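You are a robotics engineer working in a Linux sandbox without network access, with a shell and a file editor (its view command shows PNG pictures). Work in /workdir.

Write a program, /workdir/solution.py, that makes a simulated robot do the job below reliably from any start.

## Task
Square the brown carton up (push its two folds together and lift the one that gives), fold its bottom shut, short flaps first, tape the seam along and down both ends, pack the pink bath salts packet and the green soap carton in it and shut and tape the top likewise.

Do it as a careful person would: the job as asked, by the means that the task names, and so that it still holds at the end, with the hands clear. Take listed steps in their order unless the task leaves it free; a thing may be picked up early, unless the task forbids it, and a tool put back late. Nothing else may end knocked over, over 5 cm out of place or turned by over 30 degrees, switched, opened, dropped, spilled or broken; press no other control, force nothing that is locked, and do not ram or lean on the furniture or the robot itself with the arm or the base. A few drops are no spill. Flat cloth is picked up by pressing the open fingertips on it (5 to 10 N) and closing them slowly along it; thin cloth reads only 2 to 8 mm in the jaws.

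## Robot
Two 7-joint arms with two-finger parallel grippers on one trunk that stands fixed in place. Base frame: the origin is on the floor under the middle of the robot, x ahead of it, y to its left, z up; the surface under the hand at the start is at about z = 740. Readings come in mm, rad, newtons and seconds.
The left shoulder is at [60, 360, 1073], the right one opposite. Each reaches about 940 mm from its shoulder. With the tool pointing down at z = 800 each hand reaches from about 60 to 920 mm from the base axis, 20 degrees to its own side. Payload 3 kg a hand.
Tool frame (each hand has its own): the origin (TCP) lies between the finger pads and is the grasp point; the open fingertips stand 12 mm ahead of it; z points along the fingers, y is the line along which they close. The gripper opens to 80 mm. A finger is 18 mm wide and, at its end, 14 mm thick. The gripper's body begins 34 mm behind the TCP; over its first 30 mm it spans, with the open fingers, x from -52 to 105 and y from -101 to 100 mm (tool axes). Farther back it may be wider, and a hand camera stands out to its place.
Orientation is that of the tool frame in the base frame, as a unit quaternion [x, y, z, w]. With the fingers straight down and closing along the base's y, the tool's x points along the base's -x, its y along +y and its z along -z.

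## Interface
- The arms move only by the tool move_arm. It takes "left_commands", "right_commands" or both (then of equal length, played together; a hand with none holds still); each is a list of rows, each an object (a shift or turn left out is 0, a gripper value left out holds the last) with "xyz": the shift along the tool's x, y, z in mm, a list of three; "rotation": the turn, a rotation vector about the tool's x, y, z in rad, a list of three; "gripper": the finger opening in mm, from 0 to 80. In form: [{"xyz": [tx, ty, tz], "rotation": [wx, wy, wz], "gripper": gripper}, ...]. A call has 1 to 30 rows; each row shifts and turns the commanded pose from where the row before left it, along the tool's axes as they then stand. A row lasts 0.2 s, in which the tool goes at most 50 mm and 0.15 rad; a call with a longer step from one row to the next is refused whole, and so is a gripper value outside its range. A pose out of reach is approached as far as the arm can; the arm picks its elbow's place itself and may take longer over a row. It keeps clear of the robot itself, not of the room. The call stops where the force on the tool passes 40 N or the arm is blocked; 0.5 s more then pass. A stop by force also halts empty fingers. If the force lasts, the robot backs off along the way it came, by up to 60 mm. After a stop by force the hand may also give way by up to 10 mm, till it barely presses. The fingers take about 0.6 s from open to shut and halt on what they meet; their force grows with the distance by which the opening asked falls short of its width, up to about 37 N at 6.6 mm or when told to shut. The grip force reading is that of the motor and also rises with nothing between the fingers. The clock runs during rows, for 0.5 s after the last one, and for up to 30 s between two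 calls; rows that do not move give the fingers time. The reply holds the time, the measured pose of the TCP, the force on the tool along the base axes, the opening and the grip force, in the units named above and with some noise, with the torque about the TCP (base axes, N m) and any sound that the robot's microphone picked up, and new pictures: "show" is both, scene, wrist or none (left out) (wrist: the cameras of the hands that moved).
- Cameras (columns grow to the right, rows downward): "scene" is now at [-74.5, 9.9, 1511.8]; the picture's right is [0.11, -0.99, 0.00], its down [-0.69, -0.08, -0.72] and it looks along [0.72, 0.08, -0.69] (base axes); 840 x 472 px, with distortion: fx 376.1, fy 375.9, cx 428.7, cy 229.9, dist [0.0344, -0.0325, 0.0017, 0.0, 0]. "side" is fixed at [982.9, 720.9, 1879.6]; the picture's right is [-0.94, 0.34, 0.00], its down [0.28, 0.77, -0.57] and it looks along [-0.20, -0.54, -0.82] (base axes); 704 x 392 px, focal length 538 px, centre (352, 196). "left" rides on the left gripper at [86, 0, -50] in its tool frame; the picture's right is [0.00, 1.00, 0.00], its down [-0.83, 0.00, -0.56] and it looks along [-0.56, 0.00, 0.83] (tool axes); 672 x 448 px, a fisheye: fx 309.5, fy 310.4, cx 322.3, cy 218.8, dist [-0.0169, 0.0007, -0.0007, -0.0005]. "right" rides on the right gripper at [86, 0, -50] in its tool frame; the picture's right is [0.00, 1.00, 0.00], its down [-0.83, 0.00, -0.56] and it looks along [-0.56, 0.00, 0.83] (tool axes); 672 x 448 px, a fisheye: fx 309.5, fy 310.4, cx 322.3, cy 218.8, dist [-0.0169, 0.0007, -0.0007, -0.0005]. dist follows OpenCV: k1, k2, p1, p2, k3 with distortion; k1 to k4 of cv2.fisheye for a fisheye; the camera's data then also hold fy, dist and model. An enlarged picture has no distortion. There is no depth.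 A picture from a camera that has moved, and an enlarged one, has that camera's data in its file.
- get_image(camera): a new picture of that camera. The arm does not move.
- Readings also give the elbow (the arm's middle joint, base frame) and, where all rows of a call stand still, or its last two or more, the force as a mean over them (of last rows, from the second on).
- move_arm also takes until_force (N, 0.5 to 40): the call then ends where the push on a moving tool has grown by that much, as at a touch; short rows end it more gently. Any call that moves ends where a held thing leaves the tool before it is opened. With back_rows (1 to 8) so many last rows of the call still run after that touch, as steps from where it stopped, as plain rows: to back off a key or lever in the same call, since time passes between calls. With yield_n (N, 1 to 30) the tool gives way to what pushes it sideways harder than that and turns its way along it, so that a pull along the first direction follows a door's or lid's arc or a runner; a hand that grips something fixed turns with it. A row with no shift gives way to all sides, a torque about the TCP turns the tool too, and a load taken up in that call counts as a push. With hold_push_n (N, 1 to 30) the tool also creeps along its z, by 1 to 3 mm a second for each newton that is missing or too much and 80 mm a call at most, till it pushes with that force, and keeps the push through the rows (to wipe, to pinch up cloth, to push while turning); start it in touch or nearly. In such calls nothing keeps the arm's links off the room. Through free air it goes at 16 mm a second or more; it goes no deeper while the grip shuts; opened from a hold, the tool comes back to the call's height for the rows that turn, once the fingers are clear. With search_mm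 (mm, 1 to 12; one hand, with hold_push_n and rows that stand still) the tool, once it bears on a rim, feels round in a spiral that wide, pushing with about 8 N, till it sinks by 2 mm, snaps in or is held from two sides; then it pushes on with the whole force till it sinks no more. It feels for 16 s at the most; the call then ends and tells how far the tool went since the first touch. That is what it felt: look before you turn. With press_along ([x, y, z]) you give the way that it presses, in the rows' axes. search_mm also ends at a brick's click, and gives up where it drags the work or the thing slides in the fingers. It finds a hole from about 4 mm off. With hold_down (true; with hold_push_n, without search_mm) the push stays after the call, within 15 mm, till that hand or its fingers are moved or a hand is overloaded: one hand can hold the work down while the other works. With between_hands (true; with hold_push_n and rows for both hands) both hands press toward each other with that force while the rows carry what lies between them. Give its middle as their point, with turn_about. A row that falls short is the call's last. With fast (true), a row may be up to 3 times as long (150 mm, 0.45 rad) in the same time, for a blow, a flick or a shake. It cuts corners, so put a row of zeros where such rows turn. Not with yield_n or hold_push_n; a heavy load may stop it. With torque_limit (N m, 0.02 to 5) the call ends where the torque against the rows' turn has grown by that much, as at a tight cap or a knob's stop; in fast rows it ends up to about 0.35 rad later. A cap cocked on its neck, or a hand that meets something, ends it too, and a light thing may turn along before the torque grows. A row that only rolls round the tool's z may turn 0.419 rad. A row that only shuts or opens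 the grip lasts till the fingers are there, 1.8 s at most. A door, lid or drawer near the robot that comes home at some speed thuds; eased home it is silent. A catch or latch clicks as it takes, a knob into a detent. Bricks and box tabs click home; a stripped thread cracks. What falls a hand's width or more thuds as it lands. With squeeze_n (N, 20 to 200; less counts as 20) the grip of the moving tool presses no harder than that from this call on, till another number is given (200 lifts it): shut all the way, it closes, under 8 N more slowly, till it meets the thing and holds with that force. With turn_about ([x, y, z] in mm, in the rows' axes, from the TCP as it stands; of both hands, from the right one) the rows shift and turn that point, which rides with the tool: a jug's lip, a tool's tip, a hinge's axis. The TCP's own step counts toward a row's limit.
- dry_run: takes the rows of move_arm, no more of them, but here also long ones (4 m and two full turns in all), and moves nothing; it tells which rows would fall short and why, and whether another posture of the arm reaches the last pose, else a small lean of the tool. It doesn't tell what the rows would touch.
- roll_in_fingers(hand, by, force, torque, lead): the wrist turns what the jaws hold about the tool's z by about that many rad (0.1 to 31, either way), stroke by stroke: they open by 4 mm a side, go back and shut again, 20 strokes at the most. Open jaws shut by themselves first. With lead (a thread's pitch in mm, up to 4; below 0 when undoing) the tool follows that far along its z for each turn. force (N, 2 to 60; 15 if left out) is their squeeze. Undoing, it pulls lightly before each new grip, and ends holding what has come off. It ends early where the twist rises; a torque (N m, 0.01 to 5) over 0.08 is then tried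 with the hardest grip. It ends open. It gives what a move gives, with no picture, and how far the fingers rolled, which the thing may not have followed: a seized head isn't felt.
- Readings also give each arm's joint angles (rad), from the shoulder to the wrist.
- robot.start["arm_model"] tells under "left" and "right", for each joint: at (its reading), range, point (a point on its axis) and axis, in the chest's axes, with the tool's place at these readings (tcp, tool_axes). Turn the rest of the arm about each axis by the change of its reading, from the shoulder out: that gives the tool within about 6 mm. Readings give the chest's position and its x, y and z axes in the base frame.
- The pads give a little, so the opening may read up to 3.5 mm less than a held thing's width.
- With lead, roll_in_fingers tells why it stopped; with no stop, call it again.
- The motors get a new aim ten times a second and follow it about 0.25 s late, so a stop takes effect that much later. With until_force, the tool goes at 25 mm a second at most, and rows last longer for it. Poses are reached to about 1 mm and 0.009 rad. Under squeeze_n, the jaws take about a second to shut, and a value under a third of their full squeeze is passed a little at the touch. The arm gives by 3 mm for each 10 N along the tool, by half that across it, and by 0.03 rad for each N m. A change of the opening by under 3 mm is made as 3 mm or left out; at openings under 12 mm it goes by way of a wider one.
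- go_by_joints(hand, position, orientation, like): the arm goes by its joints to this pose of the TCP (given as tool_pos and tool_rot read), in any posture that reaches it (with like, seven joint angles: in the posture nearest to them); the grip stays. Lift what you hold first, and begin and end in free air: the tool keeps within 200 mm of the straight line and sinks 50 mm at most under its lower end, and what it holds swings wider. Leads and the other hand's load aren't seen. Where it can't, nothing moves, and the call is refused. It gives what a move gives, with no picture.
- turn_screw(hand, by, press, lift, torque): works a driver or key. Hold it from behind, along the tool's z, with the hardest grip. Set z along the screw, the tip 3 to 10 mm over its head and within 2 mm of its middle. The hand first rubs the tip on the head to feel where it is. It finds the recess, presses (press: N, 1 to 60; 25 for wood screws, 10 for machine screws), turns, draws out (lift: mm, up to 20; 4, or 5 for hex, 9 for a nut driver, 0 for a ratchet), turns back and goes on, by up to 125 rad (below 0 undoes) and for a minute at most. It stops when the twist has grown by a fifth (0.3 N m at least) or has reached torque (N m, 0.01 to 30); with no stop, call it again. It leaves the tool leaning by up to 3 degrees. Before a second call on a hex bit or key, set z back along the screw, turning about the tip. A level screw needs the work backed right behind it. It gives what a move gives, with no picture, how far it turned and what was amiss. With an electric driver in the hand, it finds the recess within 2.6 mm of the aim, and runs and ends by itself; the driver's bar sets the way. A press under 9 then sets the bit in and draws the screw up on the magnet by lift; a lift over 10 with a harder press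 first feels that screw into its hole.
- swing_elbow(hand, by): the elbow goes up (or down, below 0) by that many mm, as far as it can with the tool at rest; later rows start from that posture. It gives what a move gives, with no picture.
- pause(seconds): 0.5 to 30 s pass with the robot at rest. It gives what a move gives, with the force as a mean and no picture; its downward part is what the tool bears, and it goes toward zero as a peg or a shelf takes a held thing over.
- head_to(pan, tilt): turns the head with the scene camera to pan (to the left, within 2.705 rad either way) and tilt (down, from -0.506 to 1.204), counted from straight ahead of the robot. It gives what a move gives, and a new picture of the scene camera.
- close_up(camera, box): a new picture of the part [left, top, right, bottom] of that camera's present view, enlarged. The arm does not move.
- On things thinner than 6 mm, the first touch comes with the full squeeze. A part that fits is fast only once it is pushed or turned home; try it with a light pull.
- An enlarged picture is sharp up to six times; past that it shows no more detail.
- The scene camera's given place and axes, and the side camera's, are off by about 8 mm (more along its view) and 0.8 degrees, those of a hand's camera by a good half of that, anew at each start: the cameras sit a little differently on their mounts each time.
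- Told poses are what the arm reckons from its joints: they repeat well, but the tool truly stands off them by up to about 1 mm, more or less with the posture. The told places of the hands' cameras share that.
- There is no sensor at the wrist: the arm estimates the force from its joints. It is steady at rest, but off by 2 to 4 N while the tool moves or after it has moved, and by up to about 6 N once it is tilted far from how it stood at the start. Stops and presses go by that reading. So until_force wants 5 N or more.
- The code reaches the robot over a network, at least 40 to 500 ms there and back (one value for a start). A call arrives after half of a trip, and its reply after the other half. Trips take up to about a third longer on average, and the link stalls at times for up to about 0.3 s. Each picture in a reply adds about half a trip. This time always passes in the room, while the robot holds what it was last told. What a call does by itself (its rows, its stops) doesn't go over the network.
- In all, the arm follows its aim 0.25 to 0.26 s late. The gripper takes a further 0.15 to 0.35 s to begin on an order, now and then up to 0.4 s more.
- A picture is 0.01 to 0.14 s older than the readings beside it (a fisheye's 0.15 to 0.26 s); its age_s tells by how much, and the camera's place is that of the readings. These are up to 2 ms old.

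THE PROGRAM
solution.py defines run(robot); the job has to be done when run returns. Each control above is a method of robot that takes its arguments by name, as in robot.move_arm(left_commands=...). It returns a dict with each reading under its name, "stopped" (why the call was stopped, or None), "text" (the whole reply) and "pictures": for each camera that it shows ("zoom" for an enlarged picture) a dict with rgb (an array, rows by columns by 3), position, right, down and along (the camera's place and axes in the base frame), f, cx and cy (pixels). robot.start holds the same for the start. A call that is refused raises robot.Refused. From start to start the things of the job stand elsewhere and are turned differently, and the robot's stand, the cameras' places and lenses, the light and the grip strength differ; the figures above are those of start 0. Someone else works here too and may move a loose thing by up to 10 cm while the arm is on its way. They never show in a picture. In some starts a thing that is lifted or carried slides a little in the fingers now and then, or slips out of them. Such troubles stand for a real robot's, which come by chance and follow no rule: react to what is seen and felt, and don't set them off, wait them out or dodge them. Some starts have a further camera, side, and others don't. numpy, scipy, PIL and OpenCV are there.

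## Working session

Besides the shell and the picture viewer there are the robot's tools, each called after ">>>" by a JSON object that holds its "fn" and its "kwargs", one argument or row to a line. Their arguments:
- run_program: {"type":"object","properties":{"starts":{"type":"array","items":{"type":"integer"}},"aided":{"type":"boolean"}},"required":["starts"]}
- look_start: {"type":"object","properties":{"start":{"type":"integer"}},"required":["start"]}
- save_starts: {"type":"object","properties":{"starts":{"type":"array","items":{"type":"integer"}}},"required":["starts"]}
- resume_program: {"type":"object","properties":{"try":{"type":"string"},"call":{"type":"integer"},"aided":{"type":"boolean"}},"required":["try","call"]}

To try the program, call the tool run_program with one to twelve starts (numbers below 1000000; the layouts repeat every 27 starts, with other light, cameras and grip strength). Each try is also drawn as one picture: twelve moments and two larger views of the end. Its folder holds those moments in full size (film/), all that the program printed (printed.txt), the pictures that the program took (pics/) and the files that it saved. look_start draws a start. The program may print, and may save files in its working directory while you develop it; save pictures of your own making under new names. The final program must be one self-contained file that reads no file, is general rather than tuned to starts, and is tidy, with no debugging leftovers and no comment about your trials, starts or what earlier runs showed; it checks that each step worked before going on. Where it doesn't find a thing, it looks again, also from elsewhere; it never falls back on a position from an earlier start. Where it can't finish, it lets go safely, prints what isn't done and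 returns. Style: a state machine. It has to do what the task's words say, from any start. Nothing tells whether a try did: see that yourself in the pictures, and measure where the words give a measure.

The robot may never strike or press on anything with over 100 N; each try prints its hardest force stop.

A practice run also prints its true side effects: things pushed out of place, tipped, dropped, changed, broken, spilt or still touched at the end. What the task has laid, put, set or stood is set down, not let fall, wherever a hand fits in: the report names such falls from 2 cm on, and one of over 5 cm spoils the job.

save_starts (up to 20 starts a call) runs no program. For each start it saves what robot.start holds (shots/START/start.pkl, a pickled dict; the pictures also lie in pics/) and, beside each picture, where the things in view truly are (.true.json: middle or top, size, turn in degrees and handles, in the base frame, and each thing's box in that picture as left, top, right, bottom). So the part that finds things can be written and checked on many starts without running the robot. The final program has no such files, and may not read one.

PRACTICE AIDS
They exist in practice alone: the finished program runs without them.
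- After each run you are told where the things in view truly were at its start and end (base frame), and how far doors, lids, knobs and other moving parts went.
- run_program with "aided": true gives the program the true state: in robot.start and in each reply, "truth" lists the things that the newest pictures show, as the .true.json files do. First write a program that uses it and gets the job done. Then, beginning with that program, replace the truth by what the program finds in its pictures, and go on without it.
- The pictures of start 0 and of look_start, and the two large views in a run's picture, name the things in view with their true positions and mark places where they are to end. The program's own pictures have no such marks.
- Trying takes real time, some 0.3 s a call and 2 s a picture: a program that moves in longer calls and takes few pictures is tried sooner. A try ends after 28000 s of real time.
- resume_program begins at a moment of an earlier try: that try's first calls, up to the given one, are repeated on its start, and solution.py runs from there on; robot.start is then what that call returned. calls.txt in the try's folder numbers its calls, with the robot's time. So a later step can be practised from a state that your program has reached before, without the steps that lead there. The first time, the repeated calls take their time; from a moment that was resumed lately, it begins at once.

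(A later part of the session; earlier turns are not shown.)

View /tmp/a.png

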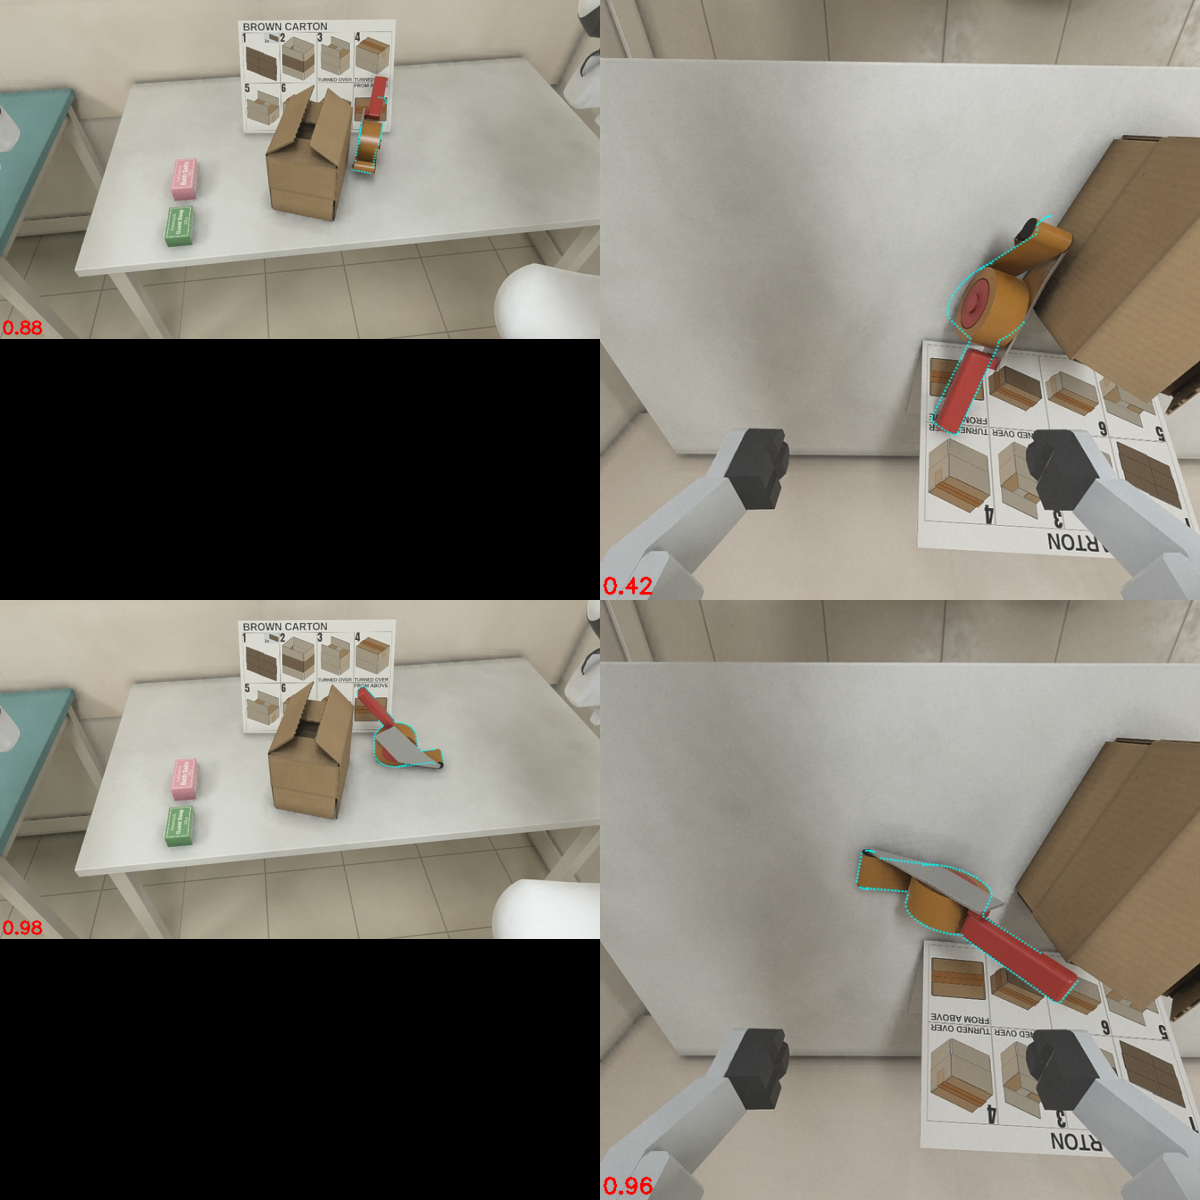

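```bash
cd /workdir; ls; ls dev; wc dev/p*.py
```

```text
__pycache__
dev
dev_bak_077
pics
runs
shots
solution.py
start0
build.py
dbg.py
e1.py
e10.py
e11.py
e12.py
e13.py
e14.py
e15.py
e16.py
e17.py
e18.py
e19.py
e2.py
e20.py
e21.py
e3.py
e4.py
e5.py
e6.py
e7.py
e8.py
e9.py
ed.py
g1.py
kin.py
lay.py
lib.py
mk.sh
mont.py
off.py
p1_base.py
p2_things.py
p3_sight.py
p3a_fit.py
p4_job.py
sim.py
sq.py
summ.py
t1.py
t2.py
t3.py
truth_sight.py
vt.py
x1.py
x10.py
x11.py
x12.py
x13.py
x14.py
x2.py
x3.py
x4.py
x5.py
x6.py
x7.py
x8.py
x9.py
  307  1662 13367 dev/p1_base.py
  187   970  7396 dev/p2_things.py
  258  1699 14583 dev/p3_sight.py
  181  1153  9381 dev/p3a_fit.py
  811  5097 44535 dev/p4_job.py
 1744 10581 89262 total
```

```bash
cd /workdir/dev; cat p1_base.py p2_things.py
```

```text
"""Square a flat carton up, tape its bottom, pack two packets in it and tape its top.

Lengths are in mm and angles in degrees unless said otherwise; places are in the base frame.
"""
from collections import Counter
from copy import copy
from dataclasses import dataclass, replace
from functools import partial
from itertools import product

import cv2
import numpy as np
from scipy.spatial.transform import Rotation

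# ---------------------------------------------------------------- measures

TABLE = 740.0
BOARD = 3.5                         # thickness of the cardboard
LENGTH, WIDTH, HEIGHT = 210.0, 150.0, 101.0     # the carton, inside its creases
FLAP = 76.2                         # from its crease to its edge
END = LENGTH / 2 + BOARD            # middle of the carton to the outside of an end wall
SIDE = WIDTH / 2 + BOARD            # ... and of a long wall
PACKETS = {'pink': (105.0, 52.0, 42.0), 'green': (90.0, 54.0, 32.0)}

# The tape gun's frame: x to its nose, z up while it lies on its side plate.
GUN_MIDDLE = 29.0                   # height of that frame's origin over the table
GUN_GRASP = np.array([-36.0, -16.5, 0.0])
GUN_TAIL = 100.0                    # from that grasp back to the last one that the handle allows
GUN_ROLLER = np.array([141.0, -51.0, 0.0])
ROLLER_RADIUS = 12.0
BLADE = np.array([-11.0, 25.0])     # from the roller's axis

X, Y, Z = np.eye(3)
HANDS = ('left', 'right')
HEAD = np.array([-70.0, 0.0, 1500.0])   # about where its camera is
FINGERTIP = 12.0                    # ahead of the tool's origin

# Headings of the carton's seam: across the robot for the short flaps and for packing,
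# nearly straight ahead for the long flaps and for taping.
ACROSS, AHEAD = -90.0, -20.0

# Arm postures without the last joint: hand from above, and hand from the side.
FROM_ABOVE = {'left': (0.3, 0.2, 0.0, 2.0, 0.0, 1.0), 'right': (0.2, 0.3, 0.0, 1.9, 0.0, 0.9)}
FROM_SIDE = {'left': (0.1, 0.9, 0.3, 1.7, 1.8, 1.2), 'right': (-0.2, 0.8, 0.0, 1.9, 1.4, 1.7)}
AT_REST = {'left': (0.2, -0.6, 0.0, 2.6, 0.0, 1.1), 'right': (-0.5, -0.5, 0.0, 2.5, 0.0, 1.1)}
PARKED = {'left': np.array([400.0, 430.0, 1100.0]), 'right': np.array([400.0, -560.0, 1100.0])}


class Trouble(Exception):
    """A step did not go as it should."""


class Slip(Trouble):
    """What a hand held has left it."""


# ---------------------------------------------------------------- geometry

def vec(*values):
    return np.array(values, float)


def unit(v):
    return v / np.linalg.norm(v)


def cos(degrees):
    return np.cos(np.radians(degrees))


def sin(degrees):
    return np.sin(np.radians(degrees))


def heading(degrees):
    return vec(cos(degrees), sin(degrees), 0)


def bearing(v):
    return np.degrees(np.arctan2(v[1], v[0]))


def wrap(degrees, period=360):
    return (degrees + period / 2) % period - period / 2


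def rot(axis, degrees):
    return Rotation.from_rotvec(unit(axis) * np.radians(degrees)).as_matrix()


def frame(z, x):
    """Tool axes with the fingers along z and the camera toward x."""
    z = unit(z)
    x = unit(x - z * (x @ z))
    return np.column_stack([x, np.cross(z, x), z])


def pitched(toward, pitch, camera_up=True):
    """Tool axes pointing in a level direction, dipped by pitch, the fingers side by side."""
    up = Z * cos(pitch) + toward * sin(pitch)
    return frame(toward * cos(pitch) - Z * sin(pitch), up if camera_up else -up)


def touching(point, axes, part):
    """The pose with these axes that puts a part of the tool at a point."""
    return point - axes @ part, axes


def shifted(pose, by):
    return pose[0] + by, pose[1]


def backed(pose, by):
    """The pose drawn back along the fingers."""
    return shifted(pose, -pose[1][:, 2] * by)


def within(pose, other):
    """The other pose in this one's frame."""
    return pose[1].T @ (other[0] - pose[0]), pose[1].T @ other[1]


def placed(parts, pose):
    return [part @ pose[1].T + pose[0] for part in parts]


# ---------------------------------------------------------------- arms

class Kinematics:
    """One arm, from the joint axes that the robot tells."""

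    def __init__(self, model, chest, chest_axes):
        self.zero = vec(*model['at'])
        self.low, self.high = np.array(model['range']).T
        self.points = np.array(model['point']) @ chest_axes + chest
        self.axes = np.array([unit(vec(*a)) for a in model['axis']]) @ chest_axes
        self.tcp = vec(*model['tcp']) @ chest_axes + chest
        self.tool = Rotation.from_matrix((np.array(model['tool_axes']) @ chest_axes).T).as_matrix()

    def forward(self, q):
        """The tool's place and axes, and each joint's place and axis."""
        turn, shift, points, axes = np.eye(3), np.zeros(3), [], []
        joints = Rotation.from_rotvec(self.axes * (q - self.zero)[:, None]).as_matrix()
        for joint, point, axis in zip(joints, self.points, self.axes):
            points.append(turn @ point + shift)
            axes.append(turn @ axis)
            shift = shift + turn @ (point - joint @ point)
            turn = turn @ joint
        return turn @ self.tcp + shift, turn @ self.tool, np.array(points), np.array(axes)

    def inverse(self, pose, q):
        """Joint angles near q that reach the pose, or None."""
        for i in range(60):
            place, turn, points, axes = self.forward(q)
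            error = np.r_[(pose[0] - place) / 300, Rotation.from_matrix(pose[1] @ turn.T).as_rotvec()]
            if np.linalg.norm(error) < 1e-3 and i >= 8:
                break
            jacobian = np.vstack([np.cross(axes, place - points).T / 300, axes.T])
            step = jacobian.T @ np.linalg.solve(jacobian @ jacobian.T + 1e-3 * np.eye(6), error)
            if i < 50:
                inward = 0.02 / (q - self.low + 0.05) ** 2 - 0.02 / (self.high - q + 0.05) ** 2
                step += (np.eye(7) - np.linalg.pinv(jacobian) @ jacobian) @ np.clip(inward, -0.2, 0.2)
            q = np.clip(q + step * min(1, 0.4 / np.abs(step).max()), self.low + 0.02, self.high - 0.02)
        return q if np.linalg.norm(error) < 5e-3 else None

    def solve(self, pose, posture):
        """Joint angles that reach the pose in about this posture, or None."""
        seeds = [vec(*posture, roll) for roll in np.linspace(self.low[6] + 0.2, self.high[6] - 0.2, 9)]
        seed = max(seeds, key=lambda q: np.trace(self.forward(q)[1].T @ pose[1]))
        return self.inverse(pose, seed)

    def margin(self, pose, posture):
        """How far, in rad, the joints stay from their limits at this pose; below 0 if it is out of reach."""
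        q = self.solve(pose, posture)
        return -1.0 if q is None else np.minimum(q - self.low, self.high - q).min()


class Arms:
    """Moves the hands through poses (place, axes) given in the base frame."""

    def __init__(self, robot):
        self.robot = robot
        self.readings = robot.start
        self.aims = {}      # the commanded poses, which differ from the measured ones under load
        self.held = dict.fromkeys(HANDS, 0)     # the width of what each hand has gripped
        chest, axes = vec(*robot.start['chest position']), np.array(robot.start['chest axes'], float)
        self.model = {h: Kinematics(robot.start['arm_model'][h], chest, axes) for h in HANDS}

    def call(self, control, **arguments):
        try:
            reply = getattr(self.robot, control)(**arguments)
        except self.robot.Refused as refusal:
            raise Trouble(f'{control} was refused: {refusal}')
        if 'left_tool_pos' in reply:
            self.readings = reply
        return reply

    def pose(self, hand):
        return (vec(*self.readings[hand + '_tool_pos']),
                Rotation.from_quat(self.readings[hand + '_tool_rot']).as_matrix())

    def joints(self, hand):
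        return vec(*self.readings[hand + '_joint angles'])

    def opening(self, hand):
        return self.readings[hand + '_opening']

    def margin(self, hand, pose):
        return self.model[hand].margin(pose, FROM_ABOVE[hand])

    def is_parked(self, hand):
        return np.linalg.norm(self.pose(hand)[0] - PARKED[hand]) < 10

    def go(self, step=40, turn=0.14, opening=None, rest=0, loaded=False, **options):
        """Moves left= and right= in step through a pose or a list of poses each.

        opening: of the fingers, or a pair: from the first row to the last.
        loaded: go on from the commanded pose, so that a push already made is kept.
        """
        ways = {h: options.pop(h) for h in HANDS if h in options}
        ways = {h: way if isinstance(way, list) else [way] for h, way in ways.items()}
        at = {h: self.aims[h] if loaded and h in self.aims else self.pose(h) for h in ways}
        rows = {h: [] for h in ways}
        for goals in zip(*ways.values()):
            legs = {h: (goal[0] - at[h][0], Rotation.from_matrix(at[h][1].T @ goal[1]).as_rotvec())
                    for h, goal in zip(ways, goals)}
            count = int(np.ceil(max(max(np.linalg.norm(shift) / step, np.linalg.norm(spin) / turn, 1e-6)
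                                    for shift, spin in legs.values())))
            for (h, (shift, spin)), goal in zip(legs.items(), goals):
                axes = at[h][1]
                for _ in range(count):
                    rows[h].append({'xyz': (axes.T @ shift / count).tolist(), 'rotation': (spin / count).tolist()})
                    axes = axes @ Rotation.from_rotvec(spin / count).as_matrix()
                at[h] = goal
        for h in ways:
            if isinstance(opening, tuple):
                for row, width in zip(rows[h], np.linspace(*opening, len(rows[h]))):
                    row['gripper'] = float(width)
            elif opening is not None:
                rows[h][0]['gripper'] = opening
            rows[h] += [{'xyz': [0, 0, 0]} for _ in range(rest)]
        total = len(next(iter(rows.values())))
        for part in np.array_split(np.arange(total), int(np.ceil(total / 30))):
            reply = self.call('move_arm', **{h + '_commands': [rows[h][i] for i in part] for h in ways}, **options)
            if 'left the tool' in (reply['stopped'] or '') or any(self.opening(h) < 0.6 * self.held[h] for h in ways):
                self.aims, self.held = {}, dict.fromkeys(HANDS, 0)
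                raise Slip('the held thing has slipped out of the fingers')
            if reply['stopped']:
                self.aims = {}
                raise Trouble('the arm was stopped: ' + reply['stopped'])
        for h in ways:
            self.aims[h] = at[h]
            place, axes = self.pose(h)
            if (np.linalg.norm(place - at[h][0]) > 20
                    or Rotation.from_matrix(axes.T @ at[h][1]).magnitude() > 0.15):
                self.aims = {}
                raise Trouble(f'the {h} hand fell short of its aim')

    def follow(self, poses, **options):
        """Moves through a list of {hand: pose}."""
        self.go(**{h: [p[h] for p in poses] for h in poses[0]}, **options)

    def swing(self, posture, load=(), **options):
        """Moves left= and right= straight through free air, turning the way that the joints allow.

        load: parts, in the tool's frame, that are kept well over the table.
        """
        goals = {h: options.pop(h) for h in HANDS if h in options}
        ways = {}
        for h, goal in goals.items():
            model, start, place = self.model[h], self.joints(h), self.pose(h)[0]
            end = model.solve(goal, posture[h])
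            if end is None:
                raise Trouble(f'the {h} hand cannot reach its aim')
            way = [(place + (goal[0] - place) * f, model.forward(start + (end - start) * f)[1]) for f in (0.2, 0.4, 0.6, 0.8)]
            ways[h] = [shifted(pose, Z * max([0] + [TABLE + 50 - part[:, 2].min() for part in placed(load, pose)]))
                       for pose in (*way, goal)]
        self.go(**ways, **options)

    def raise_hands(self, by, *hands):
        self.go(**{h: shifted(self.pose(h), Z * by) for h in hands})

    def lower(self, hand, pose, leeway):
        """Sets a held thing down at a pose, or up to leeway above it if it bears sooner."""
        try:
            self.go(**{hand: pose}, step=6, rest=1, until_force=10)
        except Trouble as trouble:
            if isinstance(trouble, Slip) or np.linalg.norm(self.pose(hand)[0] - pose[0]) > leeway:
                raise

    def grip(self, hand, opening, squeeze=200):
        self.call('move_arm', **{hand + '_commands': [{'gripper': opening}]}, squeeze_n=squeeze)
        self.held[hand] = self.opening(hand) if opening == 0 else 0
        return self.opening(hand)

    def park(self, *hands):
        """Takes hands that are in free air out of the head camera's way, with the elbows up."""
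        goals = {h: (PARKED[h], frame(-Z, -X)) for h in hands or HANDS}
        away = {h: goal for h, goal in goals.items() if not self.is_parked(h)}
        if away:
            self.swing(FROM_ABOVE, **away)
        for hand, (place, axes) in goals.items():
            posture = self.model[hand].solve((place, axes), AT_REST[hand])
            if np.abs(self.joints(hand) - posture).max() > 0.3:
                self.call('go_by_joints', hand=hand, position=place.tolist(),
                          orientation=Rotation.from_matrix(axes).as_quat().tolist(), like=posture.tolist())
                self.aims.pop(hand, None)


# ---------------------------------------------------------------- the things of the job

def block(xs, ys, zs):
    return np.array([(x, y, z) for x in xs for y in ys for z in zs], float)


def cylinder(x, y, radius, zs):
    return np.array([(x + radius * cos(a), y + radius * sin(a), z) for a in range(0, 360, 15) for z in zs])


def rounded(xs, ys, zs, by):
    """A block with its edges taken off."""
    inner = [np.array(span) + (by, -by) for span in (xs, ys, zs)]
    return np.vstack([block(xs, *inner[1:]), block(inner[0], ys, inner[2]), block(*inner[:2], zs)])


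def hand_parts(opening):
    """A hand's body, its camera and its fingers, in the tool's frame."""
    return [block((-25, 31), (-101, 101), (-110, -34)), block((31, 113), (-13, 13), (-85, -47)),
            *(block((-9, 9), (side * opening / 2, side * (opening / 2 + 14)), (-34, FINGERTIP)) for side in (-1, 1))]


@dataclass(frozen=True)
class Thing:
    """Something on the table: its middle and the heading of its long axis."""
    x: float
    y: float
    yaw: float

    @property
    def along(self):
        return heading(self.yaw)

    @property
    def across(self):
        return heading(self.yaw + 90)

    def at(self, along=0.0, across=0.0, z=TABLE):
        return vec(self.x, self.y, z) + self.along * along + self.across * across

    def apart(self, other):
        return np.hypot(self.x - other.x, self.y - other.y)

    def is_at(self, spot, distance, angle):
        return self.apart(spot) < distance and abs(wrap(self.yaw - spot.yaw)) < angle

    def moved(self, to):
        return replace(self, x=to.x, y=to.y, yaw=to.yaw)

    def shiny(self):
        """Parts whose colour tells nothing."""
        return []

    def covers(self):
        """Those of them that hide some of the rest."""
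        return []


@dataclass(frozen=True)
class Carton(Thing):
    """lie: 'flat', 'lying' (opened, on a long wall), 'down' (bottom up) or 'up'.

    The flap angles are those of the upper flaps, inward from upright: the long ones on the
    side of -across and +across, the short ones at the end of -along and +along.
    """
    lie: str = 'flat'
    corner: float = 90.0
    long: tuple = (0.0, 0.0)
    short: tuple = (0.0, 0.0)

    @property
    def crease(self):
        """Height of the upper edge of the walls."""
        return TABLE + HEIGHT + (FLAP if self.lie == 'down' else BOARD / 2)

    @property
    def lid(self):
        """Height of the upper flaps' outside when they are shut."""
        return self.crease + BOARD / 2

    def parts(self):
        """Its walls and flaps, each as the corners of a block."""
        corner = 2 if self.lie == 'flat' else self.corner
        if self.lie in ('flat', 'lying'):
            middle, axis = self.at(z=TABLE + BOARD + WIDTH / 2 * sin(corner)), -self.across
        else:
            middle, axis = self.at(z=self.crease - HEIGHT / 2), Z
        lengthways = self.along * LENGTH
        crossways = (self.along * cos(corner) + np.cross(axis, self.along) * sin(corner)) * WIDTH
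        walls = [(-crossways, lengthways, 0), (crossways, lengthways, 0),
                 (-lengthways, crossways, BOARD), (lengthways, crossways, BOARD)]
        parts = []
        for (offset, span, sunk), angle in zip(walls, (*self.long, *self.short)):
            hinge, half, thick = unit(span), np.linalg.norm(span) / 2, (-BOARD / 2, BOARD / 2)
            outward = unit(offset - hinge * (offset @ hinge))
            centre = middle + (offset + outward * BOARD) / 2
            parts.append(block((-half, half), (-HEIGHT / 2, HEIGHT / 2), thick) @ [hinge, axis, outward] + centre)
            for up, bent in ((axis, angle), (-axis, 90 if self.lie == 'up' else 0)):
                axes = [hinge, up * cos(bent) - outward * sin(bent), up * sin(bent) + outward * cos(bent)]
                parts.append(block((3 - half, half - 3), (0, FLAP), thick) @ axes + centre + up * (HEIGHT / 2 - sunk))
        return parts

    def lies(self):
        return ([Carton(self.x, self.y, self.yaw, lie) for lie in ('flat', 'lying')]
                + [replace(self, lie=lie, corner=90) for lie in ('down', 'up')])

    def facing(self, yaw):
        """The same standing carton, told from the end that is nearer to this heading."""
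        if abs(wrap(self.yaw - yaw)) < 110:
            return self
        return replace(self, yaw=wrap(self.yaw + 180), long=self.long[::-1], short=self.short[::-1])

    def bulk(self):
        """A block round it, with room for spread flaps."""
        if self.lie in ('flat', 'lying'):
            return Packet(self.x, self.y, self.yaw, (LENGTH + WIDTH, HEIGHT + 2 * FLAP, 8 if self.lie == 'flat' else WIDTH))
        return Packet(self.x, self.y, self.yaw, (2 * END + 2 * FLAP * sin(-min(*self.short, 0)),
                                                 2 * SIDE + 2 * FLAP * sin(-min(*self.long, 0)), self.crease + FLAP - TABLE))


@dataclass(frozen=True)
class Packet(Thing):
    size: tuple = (0.0, 0.0, 0.0)       # along, across and up, as it lies

    @property
    def pose(self):
        return self.at(z=TABLE + self.size[2] / 2), rot(Z, self.yaw)

    @property
    def shape(self):
        return [block(*[(-side / 2, side / 2) for side in self.size])]

    def parts(self):
        return placed(self.shape, self.pose)

    def lies(self):
        short, middle, long = sorted(self.size)
        return [replace(self, size=size) for size in ((long, middle, short), (long, short, middle), (middle, short, long))]

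    def distance(self, points):
        place, axes = self.pose
        return np.linalg.norm(np.maximum(np.abs((points - place) @ axes) - vec(*self.size) / 2, 0), axis=1).min()


@dataclass(frozen=True)
class Gun(Thing):
    """lie: 'plate down', as it should, 'plate up', or 'on edge' with its nose raised by pitch."""
    lie: str = 'plate down'
    pitch: float = 0.0

    shape = [rounded((-153, -24), (-28, -7), (-15, 16), 2.7),       # handle
             cylinder(35, 10.5, 54.5, (-24.5, 24.5)),               # roll
             cylinder(*GUN_ROLLER[:2], ROLLER_RADIUS, (-24, 25)),
             np.array([(x, y, z) for x, y in ((83.5, 35), (130.5, -56.5)) for z in (-24, 24)])]     # tape
    plate = np.array([(x, y, -26) for x, y in ((-34, -33), (-34, 25), (68, 25), (150, -44), (146, -56))], float)

    @property
    def pose(self):
        if self.lie == 'on edge':
            axes = np.column_stack([self.along, Z, -self.across]) @ rot(Z, self.pitch)
            return self.at(z=TABLE - (np.vstack(self.shape) @ axes[2]).min()), axes
        side = -1 if self.lie == 'plate up' else 1
        return self.at(z=TABLE + GUN_MIDDLE), np.column_stack([self.along, self.across * side, Z * side])

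    def parts(self):
        return placed(self.shape, self.pose)

    def shiny(self):
        return placed([self.plate], self.pose)

    def covers(self):
        place, axes = self.pose
        return self.shiny() if axes[:, 2] @ (HEAD - place) < 0 else []

    def lies(self):
        return [Gun(self.x, self.y, self.yaw, *lie) for lie in (('plate down', 0), ('plate up', 0),
                                                                ('on edge', 7), ('on edge', 158), ('on edge', 230))]


@dataclass(frozen=True)
class Room:
    """The free part of the table: x of its near edge and of what stands behind, y of its left end."""
    near: float
    far: float
    left: float
```

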